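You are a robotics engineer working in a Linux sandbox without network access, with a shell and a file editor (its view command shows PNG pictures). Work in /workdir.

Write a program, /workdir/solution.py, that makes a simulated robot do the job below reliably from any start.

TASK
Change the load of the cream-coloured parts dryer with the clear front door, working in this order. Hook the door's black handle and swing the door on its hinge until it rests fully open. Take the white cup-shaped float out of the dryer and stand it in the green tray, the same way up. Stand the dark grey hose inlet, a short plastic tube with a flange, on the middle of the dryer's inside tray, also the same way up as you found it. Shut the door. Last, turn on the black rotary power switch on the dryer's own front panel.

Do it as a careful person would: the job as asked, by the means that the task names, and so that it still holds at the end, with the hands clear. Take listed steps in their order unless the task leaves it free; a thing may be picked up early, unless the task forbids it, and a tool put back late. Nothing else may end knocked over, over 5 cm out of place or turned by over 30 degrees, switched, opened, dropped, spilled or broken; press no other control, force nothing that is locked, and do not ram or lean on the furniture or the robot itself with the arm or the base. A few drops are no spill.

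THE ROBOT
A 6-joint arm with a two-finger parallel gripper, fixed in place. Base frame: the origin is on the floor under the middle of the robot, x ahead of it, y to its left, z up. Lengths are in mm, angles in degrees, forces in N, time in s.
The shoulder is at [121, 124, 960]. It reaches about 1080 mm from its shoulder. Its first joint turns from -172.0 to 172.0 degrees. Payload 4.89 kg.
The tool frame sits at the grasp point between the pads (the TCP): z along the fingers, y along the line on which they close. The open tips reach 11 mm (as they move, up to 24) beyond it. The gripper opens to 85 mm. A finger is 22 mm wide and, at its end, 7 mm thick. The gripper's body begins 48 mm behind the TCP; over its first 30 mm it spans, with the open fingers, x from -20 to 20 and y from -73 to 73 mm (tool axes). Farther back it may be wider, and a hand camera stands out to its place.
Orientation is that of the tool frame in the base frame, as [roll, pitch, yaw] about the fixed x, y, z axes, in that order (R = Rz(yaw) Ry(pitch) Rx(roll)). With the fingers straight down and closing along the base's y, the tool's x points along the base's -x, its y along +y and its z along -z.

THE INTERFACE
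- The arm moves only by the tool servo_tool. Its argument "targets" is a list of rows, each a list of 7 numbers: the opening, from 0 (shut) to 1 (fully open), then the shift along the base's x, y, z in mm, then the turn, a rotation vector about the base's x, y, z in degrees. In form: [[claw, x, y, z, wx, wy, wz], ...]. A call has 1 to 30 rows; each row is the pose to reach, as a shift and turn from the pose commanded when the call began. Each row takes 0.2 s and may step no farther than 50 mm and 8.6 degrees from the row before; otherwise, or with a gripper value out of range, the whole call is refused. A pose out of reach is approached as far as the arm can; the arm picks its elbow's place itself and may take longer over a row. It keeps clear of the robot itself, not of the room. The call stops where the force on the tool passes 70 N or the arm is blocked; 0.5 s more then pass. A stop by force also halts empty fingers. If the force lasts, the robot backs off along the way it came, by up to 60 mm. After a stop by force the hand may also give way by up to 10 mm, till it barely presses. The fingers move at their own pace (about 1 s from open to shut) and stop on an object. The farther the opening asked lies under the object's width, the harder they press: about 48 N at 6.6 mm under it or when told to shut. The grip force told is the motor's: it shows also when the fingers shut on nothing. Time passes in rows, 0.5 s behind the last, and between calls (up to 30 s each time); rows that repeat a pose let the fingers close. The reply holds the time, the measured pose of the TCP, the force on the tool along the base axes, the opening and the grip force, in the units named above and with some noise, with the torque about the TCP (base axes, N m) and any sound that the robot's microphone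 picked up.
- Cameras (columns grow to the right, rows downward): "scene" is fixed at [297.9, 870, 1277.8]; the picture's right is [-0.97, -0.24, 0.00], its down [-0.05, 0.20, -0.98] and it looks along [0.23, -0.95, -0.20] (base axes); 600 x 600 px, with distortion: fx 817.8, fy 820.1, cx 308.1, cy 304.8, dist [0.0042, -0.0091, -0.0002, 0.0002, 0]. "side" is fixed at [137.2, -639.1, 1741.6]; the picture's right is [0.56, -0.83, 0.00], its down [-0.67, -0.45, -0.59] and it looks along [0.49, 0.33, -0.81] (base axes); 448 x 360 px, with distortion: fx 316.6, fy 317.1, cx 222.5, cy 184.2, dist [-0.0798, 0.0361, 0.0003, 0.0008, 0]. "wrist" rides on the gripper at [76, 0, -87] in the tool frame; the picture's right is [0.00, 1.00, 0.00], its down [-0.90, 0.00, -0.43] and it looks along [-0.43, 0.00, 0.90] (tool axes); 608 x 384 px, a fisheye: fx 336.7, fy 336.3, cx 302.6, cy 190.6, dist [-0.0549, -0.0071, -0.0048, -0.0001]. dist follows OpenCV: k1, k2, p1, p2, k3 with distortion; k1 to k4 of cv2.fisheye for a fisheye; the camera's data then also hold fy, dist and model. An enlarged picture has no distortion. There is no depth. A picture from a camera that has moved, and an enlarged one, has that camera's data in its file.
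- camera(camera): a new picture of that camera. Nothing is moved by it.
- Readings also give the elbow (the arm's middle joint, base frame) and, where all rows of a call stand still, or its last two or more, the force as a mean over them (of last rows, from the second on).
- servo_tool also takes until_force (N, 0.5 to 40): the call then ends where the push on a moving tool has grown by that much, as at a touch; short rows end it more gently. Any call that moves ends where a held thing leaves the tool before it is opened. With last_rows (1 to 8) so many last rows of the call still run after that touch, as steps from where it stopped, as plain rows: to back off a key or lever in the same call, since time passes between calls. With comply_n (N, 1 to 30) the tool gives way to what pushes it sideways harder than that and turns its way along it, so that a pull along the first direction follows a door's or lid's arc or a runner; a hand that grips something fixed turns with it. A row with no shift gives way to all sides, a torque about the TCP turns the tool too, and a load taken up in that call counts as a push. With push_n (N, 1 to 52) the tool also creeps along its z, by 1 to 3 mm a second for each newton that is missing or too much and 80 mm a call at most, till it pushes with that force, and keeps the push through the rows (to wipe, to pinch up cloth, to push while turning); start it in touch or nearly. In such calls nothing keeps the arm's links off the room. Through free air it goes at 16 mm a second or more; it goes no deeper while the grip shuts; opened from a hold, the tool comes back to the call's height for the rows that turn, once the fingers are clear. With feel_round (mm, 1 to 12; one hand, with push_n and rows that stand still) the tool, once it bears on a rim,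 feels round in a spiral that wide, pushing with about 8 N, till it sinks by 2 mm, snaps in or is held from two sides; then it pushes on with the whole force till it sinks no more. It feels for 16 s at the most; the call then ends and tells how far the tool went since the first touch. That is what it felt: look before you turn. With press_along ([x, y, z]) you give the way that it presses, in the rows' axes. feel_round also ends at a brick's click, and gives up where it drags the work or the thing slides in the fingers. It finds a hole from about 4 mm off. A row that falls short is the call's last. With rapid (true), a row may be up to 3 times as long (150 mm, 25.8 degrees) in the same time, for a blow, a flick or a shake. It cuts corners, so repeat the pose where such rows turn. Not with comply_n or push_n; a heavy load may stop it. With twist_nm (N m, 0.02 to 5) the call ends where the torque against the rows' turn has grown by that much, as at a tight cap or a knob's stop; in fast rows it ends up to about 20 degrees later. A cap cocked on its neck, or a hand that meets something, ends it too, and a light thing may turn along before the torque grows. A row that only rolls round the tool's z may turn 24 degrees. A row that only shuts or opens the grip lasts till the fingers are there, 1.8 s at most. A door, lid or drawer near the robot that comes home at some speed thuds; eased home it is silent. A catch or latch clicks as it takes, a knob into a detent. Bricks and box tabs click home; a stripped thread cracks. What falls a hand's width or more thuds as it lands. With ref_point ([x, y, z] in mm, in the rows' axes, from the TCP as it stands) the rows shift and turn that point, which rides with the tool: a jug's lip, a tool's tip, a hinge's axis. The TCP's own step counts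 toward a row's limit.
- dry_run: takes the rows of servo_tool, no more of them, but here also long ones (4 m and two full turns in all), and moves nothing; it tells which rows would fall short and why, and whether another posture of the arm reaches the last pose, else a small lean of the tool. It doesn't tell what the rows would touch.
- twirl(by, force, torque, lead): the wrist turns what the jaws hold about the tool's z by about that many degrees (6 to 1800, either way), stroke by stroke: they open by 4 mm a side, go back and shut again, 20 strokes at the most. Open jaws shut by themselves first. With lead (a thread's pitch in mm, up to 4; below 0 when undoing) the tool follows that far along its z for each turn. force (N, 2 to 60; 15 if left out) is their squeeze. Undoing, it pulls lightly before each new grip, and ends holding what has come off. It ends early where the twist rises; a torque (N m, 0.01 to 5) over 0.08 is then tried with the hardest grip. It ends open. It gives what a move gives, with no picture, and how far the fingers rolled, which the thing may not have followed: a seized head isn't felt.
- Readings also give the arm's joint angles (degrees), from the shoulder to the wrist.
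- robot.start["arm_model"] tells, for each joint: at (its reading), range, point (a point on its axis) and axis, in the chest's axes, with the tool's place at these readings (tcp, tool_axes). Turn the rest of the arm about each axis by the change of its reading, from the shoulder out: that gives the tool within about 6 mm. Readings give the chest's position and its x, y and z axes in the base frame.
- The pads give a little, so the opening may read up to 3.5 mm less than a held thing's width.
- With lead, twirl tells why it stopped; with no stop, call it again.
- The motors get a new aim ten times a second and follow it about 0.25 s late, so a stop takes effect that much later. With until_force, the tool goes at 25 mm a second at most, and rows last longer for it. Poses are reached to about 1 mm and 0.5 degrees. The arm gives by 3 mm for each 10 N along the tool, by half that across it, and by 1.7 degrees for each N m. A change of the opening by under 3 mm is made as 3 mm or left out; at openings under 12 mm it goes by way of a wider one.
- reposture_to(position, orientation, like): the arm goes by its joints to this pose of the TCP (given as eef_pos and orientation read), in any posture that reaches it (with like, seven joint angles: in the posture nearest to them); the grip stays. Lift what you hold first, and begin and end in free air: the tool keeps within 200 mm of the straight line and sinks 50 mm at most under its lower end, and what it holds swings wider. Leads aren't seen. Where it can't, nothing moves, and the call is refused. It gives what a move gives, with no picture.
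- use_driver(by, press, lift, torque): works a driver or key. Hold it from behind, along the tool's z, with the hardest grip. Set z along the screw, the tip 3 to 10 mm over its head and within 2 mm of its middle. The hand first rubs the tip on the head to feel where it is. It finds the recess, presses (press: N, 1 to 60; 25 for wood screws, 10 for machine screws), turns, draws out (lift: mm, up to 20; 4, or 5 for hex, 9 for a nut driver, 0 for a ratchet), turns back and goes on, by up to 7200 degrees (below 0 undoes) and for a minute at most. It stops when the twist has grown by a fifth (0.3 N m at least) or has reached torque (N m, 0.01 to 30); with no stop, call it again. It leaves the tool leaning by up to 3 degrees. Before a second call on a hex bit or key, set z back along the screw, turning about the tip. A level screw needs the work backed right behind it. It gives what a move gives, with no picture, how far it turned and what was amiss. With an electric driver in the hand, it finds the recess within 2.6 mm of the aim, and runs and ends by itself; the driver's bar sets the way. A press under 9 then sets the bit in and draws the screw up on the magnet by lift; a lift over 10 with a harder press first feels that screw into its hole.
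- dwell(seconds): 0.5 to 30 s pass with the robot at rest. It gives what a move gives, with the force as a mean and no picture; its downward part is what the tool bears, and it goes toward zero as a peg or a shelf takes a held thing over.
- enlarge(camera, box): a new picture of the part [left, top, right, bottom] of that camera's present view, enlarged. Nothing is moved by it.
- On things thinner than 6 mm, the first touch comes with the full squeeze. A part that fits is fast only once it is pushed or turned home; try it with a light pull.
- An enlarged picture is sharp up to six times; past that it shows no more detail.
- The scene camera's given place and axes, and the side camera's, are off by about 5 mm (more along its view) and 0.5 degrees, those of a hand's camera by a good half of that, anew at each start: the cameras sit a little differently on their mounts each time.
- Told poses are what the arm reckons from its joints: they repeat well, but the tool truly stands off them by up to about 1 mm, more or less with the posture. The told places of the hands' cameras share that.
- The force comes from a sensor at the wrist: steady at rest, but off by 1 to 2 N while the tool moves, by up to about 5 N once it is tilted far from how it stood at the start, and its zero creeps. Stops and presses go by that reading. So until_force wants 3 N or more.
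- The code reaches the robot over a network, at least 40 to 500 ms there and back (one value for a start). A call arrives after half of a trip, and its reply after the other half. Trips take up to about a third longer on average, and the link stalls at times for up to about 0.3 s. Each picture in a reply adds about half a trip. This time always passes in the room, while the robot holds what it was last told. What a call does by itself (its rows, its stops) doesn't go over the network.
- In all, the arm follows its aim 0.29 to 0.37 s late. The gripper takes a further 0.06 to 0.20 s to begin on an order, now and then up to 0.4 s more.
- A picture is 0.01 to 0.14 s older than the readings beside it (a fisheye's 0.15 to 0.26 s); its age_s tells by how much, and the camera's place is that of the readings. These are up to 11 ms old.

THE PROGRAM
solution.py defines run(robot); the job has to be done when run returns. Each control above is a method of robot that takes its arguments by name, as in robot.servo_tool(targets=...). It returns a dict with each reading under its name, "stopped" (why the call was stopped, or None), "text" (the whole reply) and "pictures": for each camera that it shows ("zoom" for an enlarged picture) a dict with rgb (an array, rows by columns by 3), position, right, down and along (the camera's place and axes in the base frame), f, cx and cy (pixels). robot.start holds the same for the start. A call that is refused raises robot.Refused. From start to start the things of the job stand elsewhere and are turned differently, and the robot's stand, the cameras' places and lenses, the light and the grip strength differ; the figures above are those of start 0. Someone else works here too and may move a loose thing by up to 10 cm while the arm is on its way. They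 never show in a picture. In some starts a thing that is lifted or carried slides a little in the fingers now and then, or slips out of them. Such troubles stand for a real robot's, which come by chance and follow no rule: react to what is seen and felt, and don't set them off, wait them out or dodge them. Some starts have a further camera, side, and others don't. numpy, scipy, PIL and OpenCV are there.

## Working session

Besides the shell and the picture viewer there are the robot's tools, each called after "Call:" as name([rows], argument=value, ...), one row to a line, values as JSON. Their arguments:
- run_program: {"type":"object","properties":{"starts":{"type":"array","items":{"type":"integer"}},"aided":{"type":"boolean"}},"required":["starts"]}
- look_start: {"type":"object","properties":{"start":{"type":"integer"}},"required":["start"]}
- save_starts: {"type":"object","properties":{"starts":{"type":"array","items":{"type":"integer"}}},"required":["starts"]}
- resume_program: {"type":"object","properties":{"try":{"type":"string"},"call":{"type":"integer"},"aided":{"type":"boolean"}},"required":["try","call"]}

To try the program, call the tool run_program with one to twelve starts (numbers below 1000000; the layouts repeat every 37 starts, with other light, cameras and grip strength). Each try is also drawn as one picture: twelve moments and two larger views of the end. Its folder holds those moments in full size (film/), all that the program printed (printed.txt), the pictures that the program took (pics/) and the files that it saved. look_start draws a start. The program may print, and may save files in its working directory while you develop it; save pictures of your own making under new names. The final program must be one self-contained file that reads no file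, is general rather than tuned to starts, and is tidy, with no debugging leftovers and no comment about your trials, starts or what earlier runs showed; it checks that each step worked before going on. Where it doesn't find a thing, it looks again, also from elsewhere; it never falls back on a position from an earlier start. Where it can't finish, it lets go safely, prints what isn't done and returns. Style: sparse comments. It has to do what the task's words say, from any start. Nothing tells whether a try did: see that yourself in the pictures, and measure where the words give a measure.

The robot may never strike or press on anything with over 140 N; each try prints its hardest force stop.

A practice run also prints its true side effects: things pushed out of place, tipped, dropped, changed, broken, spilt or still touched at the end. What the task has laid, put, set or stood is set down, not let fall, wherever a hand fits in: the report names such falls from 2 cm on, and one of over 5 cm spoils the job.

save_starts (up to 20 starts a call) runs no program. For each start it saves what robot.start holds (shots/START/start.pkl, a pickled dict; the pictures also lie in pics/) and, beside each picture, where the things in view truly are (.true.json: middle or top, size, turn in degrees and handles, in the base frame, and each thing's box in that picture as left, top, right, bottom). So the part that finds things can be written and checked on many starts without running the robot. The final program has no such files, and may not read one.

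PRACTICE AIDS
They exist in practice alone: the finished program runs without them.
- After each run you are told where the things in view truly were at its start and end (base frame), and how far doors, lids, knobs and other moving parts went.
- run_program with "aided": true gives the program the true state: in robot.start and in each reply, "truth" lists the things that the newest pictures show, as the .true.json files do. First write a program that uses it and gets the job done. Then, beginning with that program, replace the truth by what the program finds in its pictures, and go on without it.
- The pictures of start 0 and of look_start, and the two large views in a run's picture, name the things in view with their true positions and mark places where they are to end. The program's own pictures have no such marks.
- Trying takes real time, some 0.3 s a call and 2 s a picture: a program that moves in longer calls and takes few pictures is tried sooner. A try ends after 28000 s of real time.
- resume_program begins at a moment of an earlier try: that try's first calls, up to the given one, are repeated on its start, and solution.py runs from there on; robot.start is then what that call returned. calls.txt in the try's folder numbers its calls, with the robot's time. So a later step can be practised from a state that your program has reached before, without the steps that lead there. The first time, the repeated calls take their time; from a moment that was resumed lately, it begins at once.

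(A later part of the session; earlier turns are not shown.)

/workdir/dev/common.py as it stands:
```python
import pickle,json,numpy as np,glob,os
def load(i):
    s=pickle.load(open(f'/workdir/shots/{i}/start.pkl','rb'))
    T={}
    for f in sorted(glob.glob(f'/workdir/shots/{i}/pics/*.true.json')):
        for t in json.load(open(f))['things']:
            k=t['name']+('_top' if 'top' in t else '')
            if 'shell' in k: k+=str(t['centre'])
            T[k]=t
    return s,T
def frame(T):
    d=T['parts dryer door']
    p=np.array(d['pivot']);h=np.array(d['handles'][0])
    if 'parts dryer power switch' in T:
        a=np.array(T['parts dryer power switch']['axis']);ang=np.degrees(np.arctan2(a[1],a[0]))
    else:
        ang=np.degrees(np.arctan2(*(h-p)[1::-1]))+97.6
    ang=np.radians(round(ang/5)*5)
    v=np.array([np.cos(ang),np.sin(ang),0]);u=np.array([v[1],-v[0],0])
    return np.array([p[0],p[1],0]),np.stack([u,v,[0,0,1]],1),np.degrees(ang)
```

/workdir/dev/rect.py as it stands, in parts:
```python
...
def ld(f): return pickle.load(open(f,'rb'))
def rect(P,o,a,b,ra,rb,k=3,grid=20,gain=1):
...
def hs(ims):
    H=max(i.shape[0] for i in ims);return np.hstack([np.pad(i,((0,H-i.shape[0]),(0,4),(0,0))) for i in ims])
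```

View /workdir/dev/v.jpg

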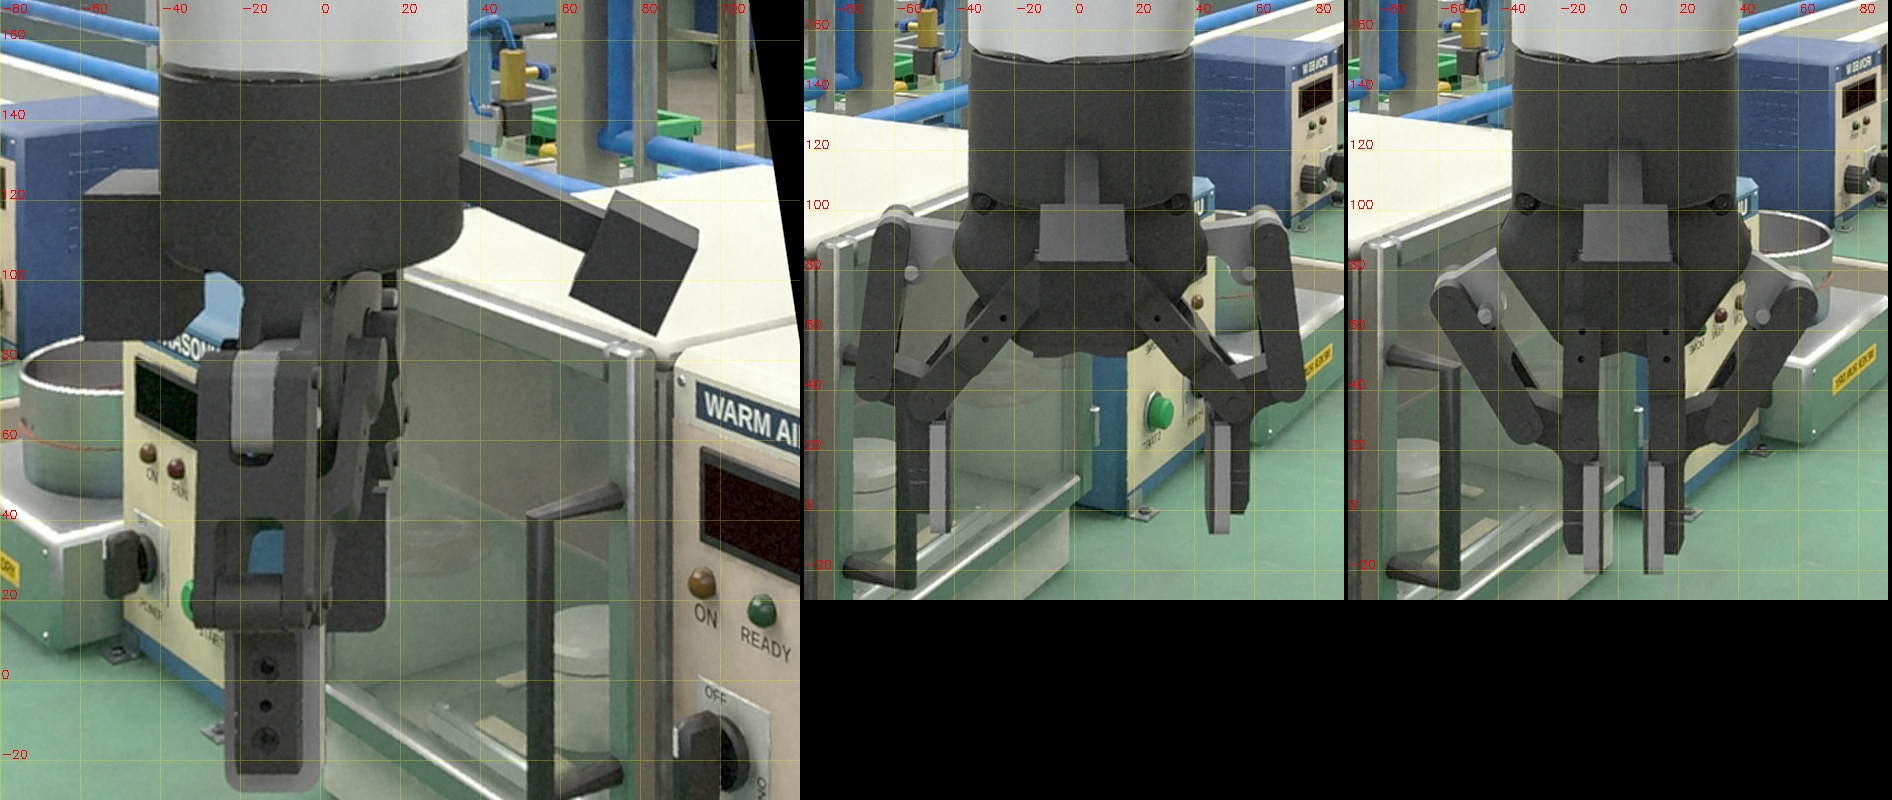

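```bash
cd /workdir/dev; cat > t.py <<'E'
from rect import *
R='../runs/003_start34/'
P=ld(R+'w1z.pkl');o,F=P['frame'];u,v,z=F.T
a=rect(P,o+15*v,u,z,(240,460),(790,1100),3.5,gain=1.2)
P=ld(R+'w2z.pkl')
b=rect(P,o+15*v,u,z,(-30,320),(790,1100),3.5,gain=1.2)
cv2.imwrite('v.jpg',hs([a,b]))
E
python3 t.py
```

```text
(no output)
```

View /workdir/dev/v.jpg

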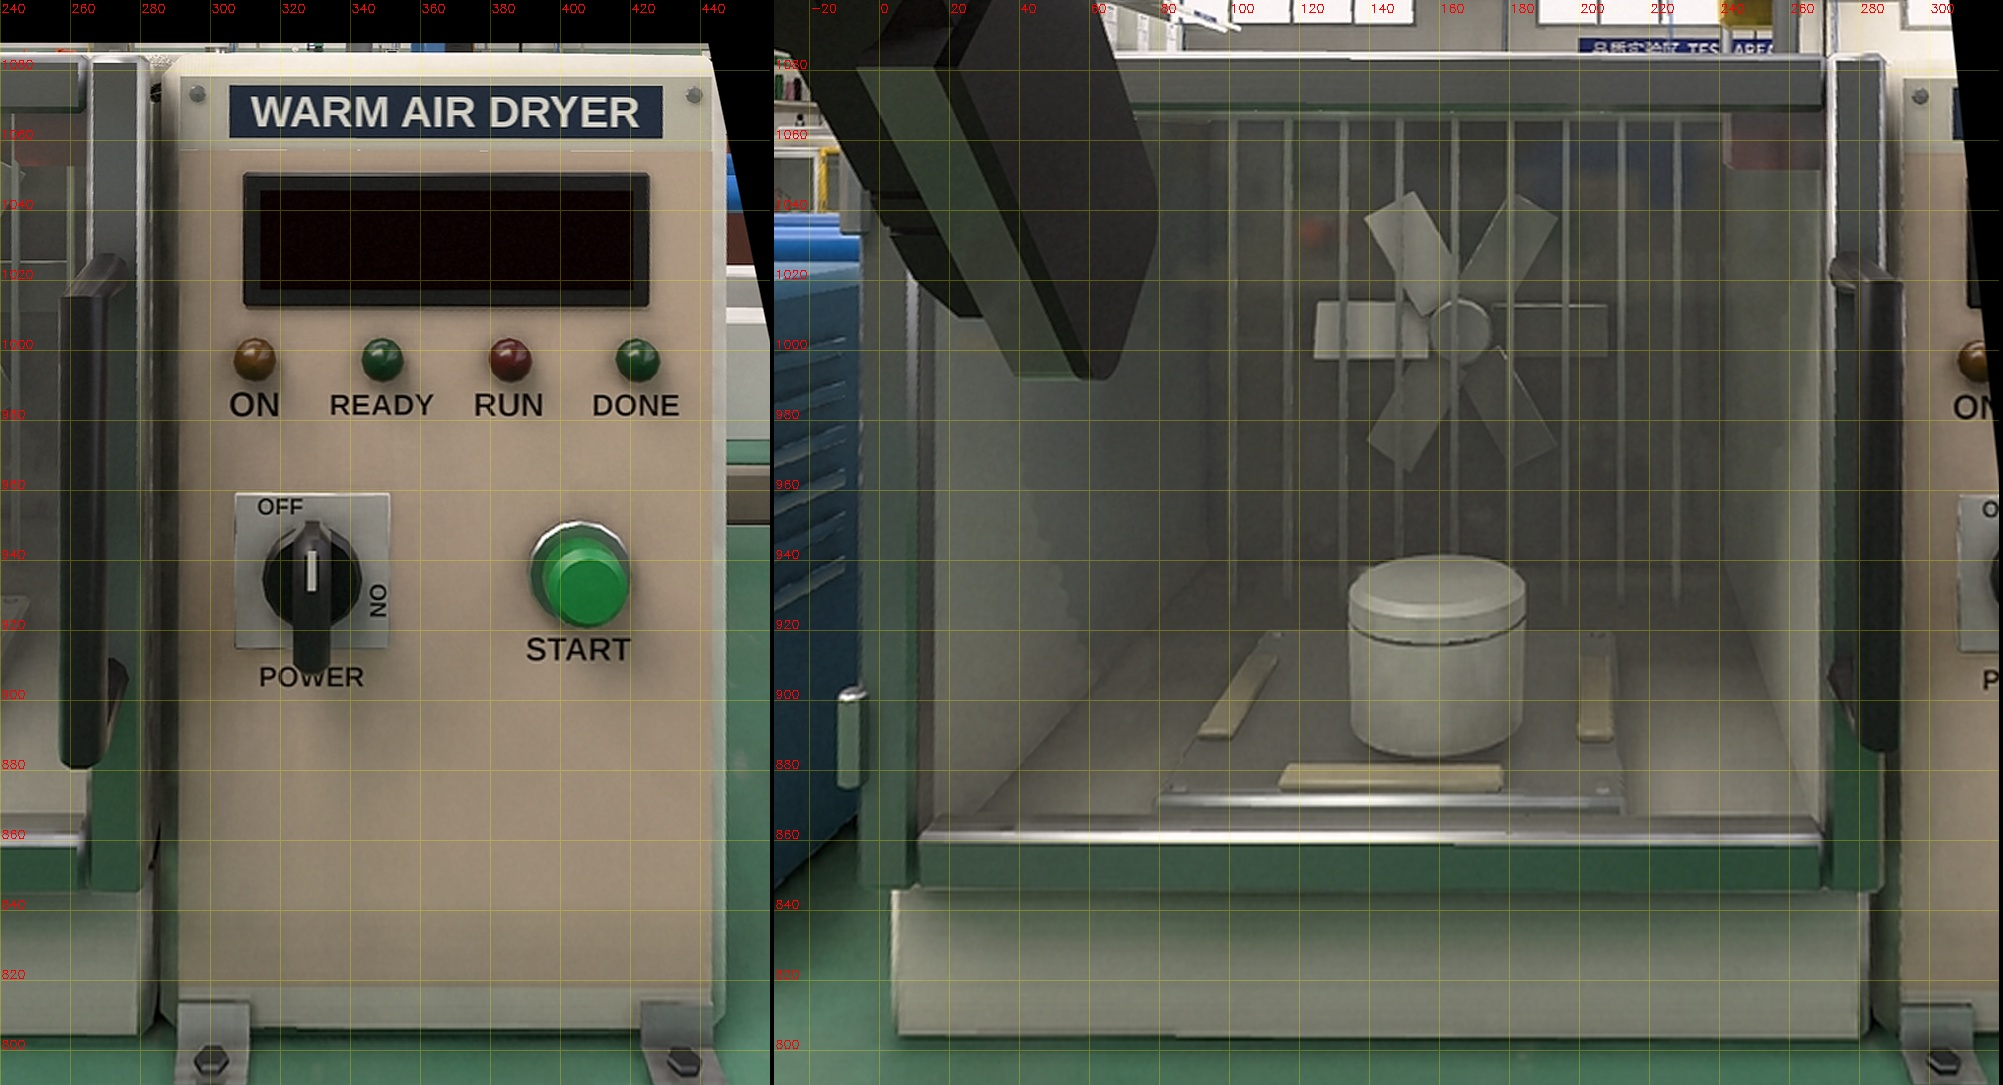

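```bash
mkdir -p /workdir/dev/src; cd /workdir/dev; cat > src/a_head.py <<'E'
"""Changes the load of the parts dryer and switches it on.

Once the dryer is found, all poses are in its frame: the origin lies on the floor under the door's
hinge, x runs along the front towards the control panel, y into the dryer, z up (mm, degrees).
"""
import itertools
from dataclasses import dataclass

import cv2
import numpy as np
from scipy import ndimage, optimize
from scipy.spatial import cKDTree
from scipy.spatial.transform import Rotation

X, Y, Z = np.eye(3)

BENCH_Z = 800.0
BENCH_EDGE = -320.0
HANDLE = np.array([270.0, -36.0, 968.0])
DOOR_OPEN = 110.0
PANEL_Y = 15.0
SWITCH = np.array([326.0, PANEL_Y, 936.0])
BUTTON = np.array([401.0, 6.0, 936.0])
SHELF = np.array([140.0, 106.0, 862.0])
TRAY_OUTER = np.array([105.0, 85.0])
TRAY_INNER = np.array([88.0, 68.0])
TRAY_FLOOR, TRAY_RIM = 808.0, 850.0
JAW = 85.0


class Failed(Exception):
    """A step could not be done."""


# ---------------------------------------------------------------- geometry

def unit(v):
    v = np.asarray(v, float)
    return v / np.maximum(np.linalg.norm(v, axis=-1, keepdims=True), 1e-9)


def turn(axis, angle):
    return Rotation.from_rotvec(unit(axis) * angle, degrees=True).as_matrix()


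def rotvec(axes):
    return Rotation.from_matrix(axes).as_rotvec(degrees=True)


def bearing(v):
    return float(np.degrees(np.arctan2(v[1], v[0])))


def level(heading):
    return turn(Z, heading) @ X


def aim(heading, pitch, roll=0.0):
    """Tool axes that point along heading, pitch below level; at roll 0 the camera is on top."""
    return turn(Z, heading) @ turn(Y, 90 + pitch) @ turn(Z, 180 + roll)


def densify(poses, step=20.0, sweep=4.0):
    """Straight legs through the given (position, axes) poses, cut into small steps."""
    out = [poses[0]]
    for (p0, r0), (p1, r1) in zip(poses, poses[1:]):
        w = rotvec(r1 @ r0.T)
        angle = np.linalg.norm(w)
        n = int(max(1, np.ceil(np.linalg.norm(p1 - p0) / step), np.ceil(angle / sweep)))
        out += [(p0 + (p1 - p0) * k / n, turn(w, angle * k / n) @ r0) for k in range(1, n + 1)]
    return out


E
cat > src/b_kin.py <<'E'
class Kinematics:
    """Closed-form model of the arm, elbow up. Joint vectors hold the six moving joints."""

    MOVING = [0, 1, 3, 4, 5, 6]

    def __init__(self, start):
        model = start["arm_model"]
        chest = np.array(start["chest position"])
        point = np.array(model["point"]) + chest
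        axis = np.array(model["axis"])
        self.foot, self.facing = point[0], 0.0
        self.upper = np.linalg.norm(np.cross(point[3] - point[1], axis[1]))
        self.fore = np.linalg.norm(np.cross(point[4] - point[3], axis[1]))
        self.offset = (point[5] - point[0]) @ axis[1]
        self.link = (point[5] - point[6]) @ axis[5]
        self.hand = (model["tcp"] + chest - point[5]) @ axis[6]
        self.low, self.high = np.array(model["range"])[self.MOVING].T

    def forward(self, joints):
        """Tool positions and axes, and the arm's outer links as (start, end) pairs."""
        q = np.radians(np.atleast_2d(joints)).T[:, :, None]
        swing = q[0] + np.radians(self.facing)
        out = np.cos(swing) * X + np.sin(swing) * Y
        side = np.cross(Z, out)

        def tilted(angle):
            return np.sin(angle) * out + np.cos(angle) * Z

        elbow = self.foot + self.upper * tilted(q[1])
        wrist = elbow + self.fore * tilted(q[1] + q[2])
        link = tilted(q[1] + q[2] - q[3] + np.pi / 2)
        corner = wrist + self.offset * side
        centre = corner + self.link * link
        z = np.sin(q[4]) * np.cross(side, link) + np.cos(q[4]) * side
        x = -np.cos(q[5]) * link - np.sin(q[5]) * np.cross(z, link)
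        links = [(elbow + 7 * side, wrist + 7 * side), (wrist - 18 * side, corner),
                 (corner - 24 * link, centre)]
        return centre + self.hand * z, np.stack([x, np.cross(z, x), z], -1), links

    def inverse(self, poses, flip):
        """Joints along a run of poses, or None if it leaves the reach or a joint's range."""
        axes = np.array([r for _, r in poses])
        x, z = axes[:, :, 0], axes[:, :, 2]
        centre = np.array([p for p, _ in poses]) - self.hand * z - self.foot
        radius = np.hypot(centre[:, 0], centre[:, 1])
        if radius.min() < self.offset + 40:
            return None
        swing = np.arctan2(centre[:, 1], centre[:, 0]) - np.arcsin(self.offset / radius)
        out = np.cos(swing)[:, None] * X + np.sin(swing)[:, None] * Y
        side = np.cross(Z, out)
        bend = flip * np.arccos(np.clip((z * side).sum(1), -1, 1))
        link = flip * unit(np.cross(z, side))
        wrist = centre - self.link * link
        far, high = (wrist * out).sum(1), wrist[:, 2]
        fold = (far ** 2 + high ** 2 - self.upper ** 2 - self.fore ** 2) / (2 * self.upper * self.fore)
        if np.abs(fold).max() > 0.96 or np.abs(np.sin(bend)).min() < 0.25:
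            return None
        elbow = np.arccos(fold)
        lean = np.arctan2(far, high) - np.arctan2(self.fore * np.sin(elbow), self.upper + self.fore * fold)
        nod = lean + elbow + np.pi / 2 - np.arctan2((link * out).sum(1), link[:, 2])
        roll = np.arctan2(-(np.cross(z, link) * x).sum(1), -(link * x).sum(1))
        q = np.degrees(np.stack([swing - np.radians(self.facing), lean, elbow, nod, bend, roll], 1))
        middle = (self.low + self.high) / 2
        q = (q - middle + 180) % 360 - 180 + middle
        if (q < self.low + 1).any() or (q > self.high - 1).any() or (np.abs(np.diff(q, axis=0)) > 45).any():
            return None
        return q


def fingertip(opening):
    """How far the fingertips reach beyond the TCP."""
    return 24 - 13 * min(opening / JAW, 1.0) ** 2.2


def hand_spheres(opening):
    """The gripper and its camera as rows of x, y, z, radius in the tool frame."""
    gap, tip, share = opening / 2, fingertip(opening), opening / JAW
    knuckle, heel = np.array([8, gap + 25, tip - 51]), np.array([8, 57 + 7 * share, -67 - 25 * share])
    quarter = [(7.5, gap + 3.5, tip - d, 4) for d in (3.5, 13, 24, 35)]
    quarter += [(4, gap + 9, tip - d, 4) for d in (10, 20, 30)]
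    quarter += [(12, gap + 7, tip - 44, 7), (10, 15, -58, 10), (10, 0, -58, 10), (0, 22, -82, 20)]
    quarter += [(*(knuckle + k * (heel - knuckle)), 7) for k in np.linspace(0, 1, 5)]
    quarter += [(31 * np.cos(a), 31 * np.sin(a), -110, 8) for a in np.radians([0, 30, 60, 90])]
    spheres = [(i * x, j * y, z, r) for x, y, z, r in quarter for i in (-1, 1) for j in (-1, 1)]
    spheres += [(0, 0, -d, 41) for d in range(140, 270, 18)]
    spheres += [(x, y, z, 8) for y in (-10, 10) for x, z in ((-35, -91), (-53, -91), (-53, -105), (-53, -119))]
    spheres += [(80, 0, -101, 22), (50, 0, -118, 10)]
    return np.unique(np.round(spheres, 2), axis=0)


class Box:
    def __init__(self, low, high, origin=(0, 0, 0), yaw=0.0):
        self.axes = turn(Z, yaw)
        self.middle = origin + self.axes @ np.add(low, high) / 2
        self.half = np.subtract(high, low) / 2

    def distance(self, points):
        d = np.abs((points - self.middle) @ self.axes) - self.half
        return np.linalg.norm(np.maximum(d, 0), axis=-1) + np.minimum(d.max(-1), 0)


def bench_boxes():
    """The bench, the dryer's shell with its controls, and the machine next to it."""
    return [Box((-900, BENCH_EDGE, 600), (1600, 600, BENCH_Z)),
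            Box((0, 12, 800), (285, 290, 857)), Box((70, 38, 850), (210, 176, 865)),
            Box((0, 12, 800), (12, 290, 1085)), Box((268, 12, 800), (447, 290, 1085)),
            Box((0, 12, 1071), (285, 290, 1085)), Box((0, 205, 800), (285, 290, 1085)),
            Box((238, 12, 1050), (270, 45, 1075)),
            Box((308, -11, 918), (344, 15, 954)), Box((387, -2, 922), (415, 15, 950)),
            Box((-480, -12, 800), (-70, 290, 1025)), Box((-900, 250, 1330), (1600, 600, 2000))]


def door_boxes(angle, handle=True):
    boxes = [Box((0, -1, 853), (281, 12, 1084), yaw=-angle)]
    if handle:
        return boxes + [Box((264, -42, 907), (276, 0, 1029), yaw=-angle)]
    return boxes + [Box((264, -42, z - 6), (276, 0, z + 6), yaw=-angle) for z in (913, 1023)]


def tray_boxes(tray):
    (a, b), (c, d), at = TRAY_OUTER, TRAY_INNER, (tray[0], tray[1], 0)
    walls = [(-a, -b, a, -d), (-a, d, a, b), (-a, -b, -c, b), (c, -b, a, b)]
    return ([Box((x0, y0, BENCH_Z), (x1, y1, TRAY_RIM), at, tray[2]) for x0, y0, x1, y1 in walls]
            + [Box((-a, -b, BENCH_Z), (a, b, TRAY_FLOOR), at, tray[2])])


E
cat > door_search.py <<'E'
from common import *
exec(open('src/a_head.py').read());exec(open('src/b_kin.py').read())
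np.set_printoptions(suppress=True,precision=1,linewidth=200)
def kin_for(i):
    s,T=load(i);o,F,ang=frame(T);k=Kinematics(s)
    k.foot=(k.foot-o)@F;k.facing=90-ang
    return k,s,T,o,F
def clearance(k,q,obst,spheres,split=False):
    p,R,links=k.forward(q)
    pts=p[:,None]+np.einsum('nij,mj->nmi',R,spheres[:,:3])
    a=min((b.distance(pts)-spheres[:,3]).min() for b in obst)
    t=np.linspace(0,1,9)[:,None,None]
    pts=np.concatenate([s+t*(e-s) for s,e in links])
    c=min(b.distance(pts).min() for b in obst)-43
    return (a,c) if split else min(a,c)
if __name__=='__main__':
    ks={}
    for i in range(37):
        k,s,T,o,F=kin_for(i)
        q=np.array(s['joint angles'])[k.MOVING];p,R,_=k.forward(q)
        err=np.abs(p[0]-(np.array(s['eef_pos'])-o)@F).max();e2=np.abs(k.inverse([(p[0],R[0])],1)-q).max()
        assert err<2 and e2<.01,(err,e2)
        ks[tuple((k.foot[:2]/10).round())]=k
    print(len(ks),list(ks),k.upper,k.fore,k.offset,k.link,k.hand)
    res=[]
    for p0,p1,f0,f1,gz,back in itertools.product((35,45),(35,45,50,55),(50,),(50,60,70,80),(955,970,985),(8,)):
        poses=[];th=np.linspace(0,110,12)
        for t in th:
            a=t/110;R=aim(90+f0+(f1-f0)*a-t,p0+(p1-p0)*a,180)
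            poses.append((turn(Z,-t)@np.array([270,-36,gz])-back*R[:,2],R))
        wa,wc,el=1e9,1e9,1e9
        for k in ks.values():
            q=k.inverse(poses,1)
            if q is None: wc=-99;break
            el=min(el,q[:,2].min())
            for j in (0,4,8,10,11):
                a,c=clearance(k,q[j],bench_boxes()+door_boxes(th[j],False),hand_spheres(26),True);wa=min(wa,a);wc=min(wc,c)
        if wc>15 and wa>0: print(p0,p1,f0,f1,gz,back,'hand %.1f arm %.1f elbow %.0f'%(wa,wc,el))
E
python3 door_search.py
```

```text
18 [(np.float64(40.0), np.float64(-77.0)), (np.float64(40.0), np.float64(-72.0)), (np.float64(40.0), np.float64(-67.0)), (np.float64(44.0), np.float64(-70.0)), (np.float64(45.0), np.float64(-67.0)), (np.float64(13.0), np.float64(-67.0)), (np.float64(49.0), np.float64(-70.0)), (np.float64(25.0), np.float64(-67.0)), (np.float64(35.0), np.float64(-67.0)), (np.float64(44.0), np.float64(-75.0)), (np.float64(35.0), np.float64(-72.0)), (np.float64(35.0), np.float64(-77.0)), (np.float64(45.0), np.float64(-72.0)), (np.float64(39.0), np.float64(-75.0)), (np.float64(49.0), np.float64(-75.0)), (np.float64(49.0), np.float64(-65.0)), (np.float64(-7.0), np.float64(-67.0)), (np.float64(9.0), np.float64(-65.0))] 425.01909060832975 392.06923981361217 133.9638 99.98442999999999 242.00308
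35 45 50 50 955 8 hand 9.5 arm 33.2 elbow 22
35 45 50 50 970 8 hand 9.5 arm 46.2 elbow 19
35 45 50 60 955 8 hand 8.8 arm 29.6 elbow 40
35 45 50 60 970 8 hand 8.8 arm 42.8 elbow 38
35 45 50 60 985 8 hand 7.7 arm 55.7 elbow 37
35 45 50 70 955 8 hand 8.1 arm 27.2 elbow 53
35 45 50 70 970 8 hand 8.1 arm 40.5 elbow 51
35 45 50 70 985 8 hand 5.5 arm 53.8 elbow 50
35 45 50 80 970 8 hand 8.1 arm 41.2 elbow 61
35 45 50 80 985 8 hand 2.8 arm 52.8 elbow 60
35 50 50 50 955 8 hand 9.5 arm 38.4 elbow 27
35 50 50 50 970 8 hand 9.5 arm 51.9 elbow 24
35 50 50 50 985 8 hand 7.2 arm 65.7 elbow 21
35 50 50 60 955 8 hand 8.8 arm 35.7 elbow 42
35 50 50 60 970 8 hand 8.8 arm 49.4 elbow 40
35 50 50 60 985 8 hand 5.3 arm 62.9 elbow 38
35 50 50 70 955 8 hand 8.2 arm 36.4 elbow 53
35 50 50 70 970 8 hand 8.2 arm 49.3 elbow 51
35 50 50 70 985 8 hand 2.9 arm 61.6 elbow 50
35 50 50 80 955 8 hand 5.3 arm 39.2 elbow 62
35 50 50 80 970 8 hand 5.3 arm 50.7 elbow 61
35 50 50 80 985 8 hand 0.1 arm 63.1 elbow 59
35 55 50 50 955 8 hand 9.5 arm 45.5 elbow 31
35 55 50 50 970 8 hand 9.5 arm 59.4 elbow 29
35 55 50 50 985 8 hand 5.1 arm 73.4 elbow 26
35 55 50 60 955 8 hand 8.9 arm 44.0 elbow 43
35 55 50 60 970 8 hand 8.9 arm 57.8 elbow 42
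35 55 50 60 985 8 hand 3.0 arm 71.6 elbow 40
35 55 50 70 955 8 hand 8.2 arm 45.9 elbow 53
35 55 50 70 970 8 hand 8.2 arm 58.0 elbow 51
35 55 50 70 985 8 hand 0.3 arm 70.9 elbow 50
35 55 50 80 955 8 hand 2.5 arm 50.2 elbow 61
35 55 50 80 970 8 hand 2.5 arm 62.2 elbow 60
45 35 50 60 970 8 hand 8.7 arm 34.3 elbow 34
45 35 50 60 985 8 hand 8.7 arm 46.0 elbow 33
45 35 50 70 985 8 hand 8.1 arm 40.6 elbow 50
45 35 50 80 985 8 hand 8.1 arm 39.2 elbow 62
45 45 50 50 955 8 hand 9.7 arm 34.2 elbow 22
45 45 50 50 970 8 hand 9.7 arm 47.2 elbow 19
45 45 50 60 955 8 hand 8.8 arm 30.3 elbow 40
45 45 50 60 970 8 hand 8.8 arm 43.6 elbow 38
45 45 50 60 985 8 hand 7.7 arm 56.8 elbow 37
45 45 50 70 955 8 hand 8.1 arm 27.2 elbow 53
45 45 50 70 970 8 hand 8.1 arm 40.5 elbow 51
45 45 50 70 985 8 hand 5.5 arm 53.8 elbow 50
45 45 50 80 955 8 hand 8.1 arm 30.9 elbow 62
45 45 50 80 970 8 hand 8.1 arm 41.2 elbow 61
45 45 50 80 985 8 hand 2.8 arm 52.8 elbow 60
45 50 50 50 955 8 hand 9.7 arm 39.6 elbow 27
45 50 50 50 970 8 hand 9.7 arm 53.3 elbow 24
45 50 50 50 985 8 hand 7.2 arm 67.1 elbow 21
45 50 50 60 955 8 hand 8.8 arm 37.2 elbow 42
45 50 50 60 970 8 hand 8.8 arm 50.9 elbow 40
45 50 50 60 985 8 hand 5.3 arm 64.6 elbow 38
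45 50 50 70 955 8 hand 8.2 arm 36.4 elbow 53
45 50 50 70 970 8 hand 8.2 arm 49.8 elbow 51
45 50 50 70 985 8 hand 2.9 arm 63.4 elbow 50
45 50 50 80 955 8 hand 5.3 arm 39.2 elbow 62
45 50 50 80 970 8 hand 5.3 arm 50.7 elbow 61
45 50 50 80 985 8 hand 0.1 arm 63.1 elbow 59
45 55 50 50 955 8 hand 9.7 arm 47.1 elbow 31
45 55 50 50 970 8 hand 9.7 arm 61.1 elbow 29
45 55 50 50 985 8 hand 5.1 arm 75.1 elbow 26
45 55 50 60 955 8 hand 8.9 arm 45.9 elbow 43
45 55 50 60 970 8 hand 8.9 arm 59.6 elbow 42
45 55 50 60 985 8 hand 3.0 arm 73.5 elbow 40
45 55 50 70 955 8 hand 8.2 arm 47.6 elbow 53
45 55 50 70 970 8 hand 8.2 arm 60.0 elbow 51
45 55 50 70 985 8 hand 0.3 arm 72.8 elbow 50
45 55 50 80 955 8 hand 2.5 arm 50.2 elbow 61
45 55 50 80 970 8 hand 2.5 arm 62.2 elbow 60
```

```bash
cd /workdir/dev; cat > src/c_arm.py <<'E'
# ---------------------------------------------------------------- motion

class Arm:
    """The robot, read and moved in a work frame that starts out as the base frame."""

    def __init__(self, robot):
        self.robot = robot
        self.model = Kinematics(robot.start)
        self.origin, self.axes = np.zeros(3), np.eye(3)
        self.reply = robot.start
        self.opening = JAW
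        self.target = self.pose

    def reframe(self, x, y, yaw):
        """Moves the work frame to the given place in the present one."""
        shift, axes = np.array([x, y, 0.0]), turn(Z, yaw)
        self.origin, self.axes = self.origin + self.axes @ shift, self.axes @ axes
        self.model.foot = (self.model.foot - shift) @ axes
        self.model.facing -= yaw
        self.target = self.pose

    @property
    def pose(self):
        axes = Rotation.from_euler("xyz", self.reply["orientation"], degrees=True).as_matrix()
        return (self.reply["eef_pos"] - self.origin) @ self.axes, self.axes.T @ axes

    @property
    def joints(self):
        return np.array(self.reply["joint angles"])[Kinematics.MOVING]

    @property
    def flip(self):
        return 1 if self.joints[4] > 0 else -1

    @property
    def force(self):
        return np.array(self.reply.get("mean force", self.reply["ft_force"])) @ self.axes

    @property
    def width(self):
        return self.reply["gripper_width"]

    def follow(self, poses, step=30.0, sweep=8.0, rest=0, loaded=False, **options):
        """Moves through the poses; False if stopped. Under load the hand lags behind its target."""
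        if not loaded:
            self.target = self.pose
        path = densify([self.target] + list(poses), step, sweep)
        path = path[1:] + path[-1:] * rest
        for first in range(0, len(path), 30):
            part, (p0, r0) = path[first:first + 30], self.target
            rows = [[self.opening / JAW, *(self.axes @ (p - p0)), *(self.axes @ rotvec(r @ r0.T))] for p, r in part]
            self.reply = self.robot.servo_tool(targets=np.array(rows).tolist(), **options)
            self.target = part[-1]
            if self.reply["stopped"] or "out of reach" in self.reply["text"]:
                self.target = self.pose
                return False
        return True

    def move(self, poses, **options):
        if not self.follow(poses, **options):
            raise Failed(f"the arm was stopped on its way ({self.reply['stopped'] or 'out of reach'})")

    def jaws(self, opening, **options):
        self.opening = float(np.clip(opening, 0, JAW))
        self.follow([], rest=3, **options)

    def clearance(self, joints, obstacles, spheres=None):
        """The least gap between the obstacles and the hand or the outer links, per posture."""
        spheres = hand_spheres(self.opening) if spheres is None else spheres
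        position, axes, links = self.model.forward(joints)
        hand = position[:, None] + spheres[:, :3] @ axes.transpose(0, 2, 1)
        limbs = np.stack([a + k * (b - a) for a, b in links for k in np.linspace(0, 1, 9)], 1)
        points = np.concatenate([hand, limbs], 1)
        radii = np.r_[spheres[:, 3], np.full(limbs.shape[1], 50.0)]
        return np.min([(o.distance(points) - radii).min(1) for o in obstacles], 0)

    def route(self, goal, obstacles):
        """A clear way to a pose: lifted at its ends if need be, and by the joints in between."""
        def lifts(pose):
            for back, up in ((0, 0), (0, 70), (70, 70), (0, 160), (90, 180), (0, 260), (120, 280)):
                poses = densify([pose, (pose[0] - back * Y + up * Z, pose[1])]) if up else [pose]
                joints = self.model.inverse(poses, self.flip)
                if joints is not None:
                    yield back + up, joints

        starts, ends = [(0, self.joints[None])] + list(lifts(self.pose))[1:], list(lifts(goal))
        best, best_spare = None, -20.0
        for (_, a), (_, b) in sorted(itertools.product(starts, ends), key=lambda c: c[0][0] + c[1][0]):
            count = int(np.abs(b[-1] - a[-1]).max() / 3) + 2
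            joints = np.concatenate([a[:-1], np.linspace(a[-1], b[-1], count), b[-2::-1]])
            position, axes, _ = self.model.forward(joints)
            gaps = self.clearance(joints, obstacles)
            wanted = np.minimum(*(gaps[i] - 2 + 0.1 * np.linalg.norm(position - position[i], axis=1) for i in (0, -1)))
            spare = (gaps - np.minimum(wanted, 35)).min()
            if spare > best_spare and gaps.min() > min(5, gaps[0] - 2, gaps[-1] - 2):
                best, best_spare = list(zip(position, axes)), spare
            if best_spare >= 0:
                break
        return best

    def travel(self, goal, obstacles):
        path = self.route(goal, obstacles)
        if path is None:
            raise Failed("no clear way for the arm")
        rows = [path[0]]
        for pose, following in zip(path[1:], path[2:]):
            if (np.linalg.norm(following[0] - rows[-1][0]) > 44
                    or np.linalg.norm(rotvec(following[1] @ rows[-1][1].T)) > 8.3):
                rows.append(pose)
        self.move(rows[1:] + [goal], step=45, sweep=8.4)

    def view(self, picture):
        return View(picture, self.origin, self.axes)

    def look(self, camera="wrist"):
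        return self.view(self.robot.camera(camera=camera)["pictures"][camera])

    def look_closely(self, view, points, camera="wrist"):
        """An enlarged picture of the part of a view that holds the points."""
        pixels = view.project(points)
        size = np.array(view.image.shape[1::-1])
        half = min(max(np.ptp(pixels, axis=0).max() / 2 + 12, 52), size.min() / 2)
        middle = np.clip((pixels.min(0) + pixels.max(0)) / 2, half, size - half)
        box = [int(v) for v in (*(middle - half), *(middle + half))]
        return self.view(self.robot.enlarge(camera=camera, box=box)["pictures"]["zoom"])


E
cat > src/d_view.py <<'E'
# ---------------------------------------------------------------- vision

class View:
    """A picture with its camera's place in the work frame."""

    def __init__(self, picture, origin, axes):
        self.image = np.asarray(picture["rgb"], np.float32)
        self.position = (picture["position"] - origin) @ axes
        self.axes = axes.T @ np.stack([picture["right"], picture["down"], picture["along"]], 1)
        self.focal = np.array([picture["f"], picture.get("fy", picture["f"])])
        self.middle = np.array([picture["cx"], picture["cy"]])
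        self.fisheye = picture.get("model") == "fisheye"
        self.dist = np.array(picture.get("dist", np.zeros(5)), float)

    def project(self, points):
        local = (np.asarray(points, float) - self.position) @ self.axes
        flat = local[..., :2] / np.maximum(local[..., 2:], 1e-3)
        r, k = np.maximum(np.linalg.norm(flat, axis=-1, keepdims=True), 1e-9), self.dist
        if self.fisheye:
            t = np.arctan(r)
            flat = flat * t * np.polyval([*k[::-1], 1], t * t) / r
        else:
            flat = flat * np.polyval([k[4], k[1], k[0], 1], np.minimum(r * r, 1.5))
        return np.clip(flat * self.focal + self.middle, -1e4, 1e4)

    def rays(self, pixels):
        flat = ((np.asarray(pixels, float) - self.middle) / self.focal).reshape(-1, 1, 2)
        undistort = cv2.fisheye.undistortPoints if self.fisheye else cv2.undistortPoints
        flat = undistort(flat, np.eye(3), self.dist)[:, 0]
        return unit(np.c_[flat, np.ones(len(flat))]) @ self.axes.T

    def sample(self, points, image=None):
        """The colours at which the points show; NaN outside the picture."""
        image = self.image if image is None else image
        pixels = self.project(points).astype(np.float32)
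        rows = pixels.reshape(-1, pixels.shape[-2], 2)
        colours = cv2.remap(image, rows, None, cv2.INTER_LINEAR, borderValue=(np.nan,) * 4)
        return colours.reshape(pixels.shape[:-1] + image.shape[2:])


E
cat > dbg.py <<'E'
import pickle as _pk
np.set_printoptions(suppress=True,precision=1,linewidth=200)
class Spy:
    """development wrapper: logs calls and keeps the pictures"""
    def __init__(s,robot):
        s._r=robot;s.start=robot.start;s.n=0;s.arm=None;s.last=robot.start;s.truth={};s._t(robot.start)
    def _t(s,r):
        for t in r.get('truth') or []: s.truth[t['name']+('_top' if 'top' in t else '')]=t
    def __getattr__(s,name):
        f=getattr(s._r,name)
        if name=='Refused': return f
        def call(**kw):
            r=f(**kw);s.n+=1;s._t(r);a=s.arm
            if name in('camera','enlarge'):
                for k,P in r['pictures'].items():
                    P=dict(P);P['rgb']=cv2.imencode('.png',P['rgb'])[1];P['reading']={k:v for k,v in s.last.items() if k not in('pictures','truth')};P['truth']=r.get('truth');P['frame']=(a.origin,a.axes)
                    _pk.dump(P,open(f'p{s.n:03d}_{kw["camera"]}{"z" if name=="enlarge" else ""}.pkl','wb'))
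                print(f'#{s.n}',name,kw)
            elif 'eef_pos' in r:
                s.last=r
                ex={k:v for k,v in r.items() if k not in('clock','eef_pos','orientation','ft_force','moment','gripper_width','grasp_force','joint angles','stopped','text','pictures','truth','elbow','chest position','chest axes','arm_model','mean force') and not k.startswith('joints allow')}
                print(f'#{s.n}',name[:5],len(kw.get('targets',[])),{k:v for k,v in kw.items() if k not in('targets','position','orientation','like')} or '','t',r['clock'],(r['eef_pos']-a.origin)@a.axes,'F',np.array(r.get('mean force',r['ft_force']))@a.axes,'M',(np.array(r['moment'])@a.axes).round(2).tolist(),'w',r['gripper_width'],r['grasp_force'],'q',[round(r['joint angles'][i]) for i in (0,1,3,4,5,6)],r['stopped'] or '',ex or '')
            return r
        return call
def true_frame(spy):
    d=spy.truth['parts dryer door'];a=spy.truth['parts dryer power switch']['axis']
    return d['pivot'][0],d['pivot'][1],round(bearing(a)/5)*5-90
E
cat > e2.py <<'E'
def hook_pose(angle,back=0.0,slant=None):
    k=np.clip(angle/DOOR_OPEN,0,1)
    heading=90+55+7*k-angle
    axes=aim(heading,40+5*k,180)
    return turn(Z,-angle)@HANDLE-6*axes[:,2]-back*level(heading),axes
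def run(robot):
    robot=Spy(robot);arm=robot.arm=Arm(robot)
    arm.reframe(*true_frame(robot))
    L=lambda p:(np.array(p)-arm.origin)@arm.axes
    low=[Box((-900,BENCH_EDGE,600),(1600,10,865))]
    obst=lambda a:bench_boxes()+door_boxes(a)+low
    def door():
        arm.look('scene');print('door',robot.truth['parts dryer door']['now'])
    arm.opening=28
    arm.travel(hook_pose(0,60),obst(0))
    arm.look()
    arm.follow([hook_pose(0)],step=5,until_force=6)
    arm.look()
    arm.jaws(15)
    for a in (1,2,3,5,8):
        arm.follow([hook_pose(a)],step=3,rest=2,loaded=True)
    door()
    for a0,a1 in((8,40),(40,75),(75,105)):
        arm.follow([hook_pose(a) for a in np.linspace(a0,a1,10)[1:]],loaded=True)
    door()
    for a in (108,110,111,112):
        arm.follow([hook_pose(a)],step=3,rest=2,loaded=True)
    door();arm.look()
    arm.follow([hook_pose(110)],step=3,rest=2,loaded=True)
    arm.jaws(28)
    arm.follow([hook_pose(110,60)],step=8)
    door();arm.look()
    arm.opening=85
    arm.travel((np.array([150,-130,1000.]),aim(90,40,180)),obst(110))
    v=arm.look();arm.look_closely(v,[[0,12,850],[280,12,1090]])
    for h in (90,80,100,70,110):
        g=(SHELF+[0,0,60]-150*level(h),aim(h,38))
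        if arm.model.inverse([g],1) is not None: break
    arm.travel(g,obst(110))
    v=arm.look();arm.look_closely(v,[[60,30,860],[220,30,860],[140,170,920]])
    s=arm.look('scene');arm.look_closely(s,[[0,12,800],[280,12,1090],[280,-300,800],[0,-300,1100]],'scene')
    door()
E
cat src/a_head.py src/b_kin.py src/c_arm.py src/d_view.py dbg.py e2.py > ../solution.py
```

```text
(no output)
```

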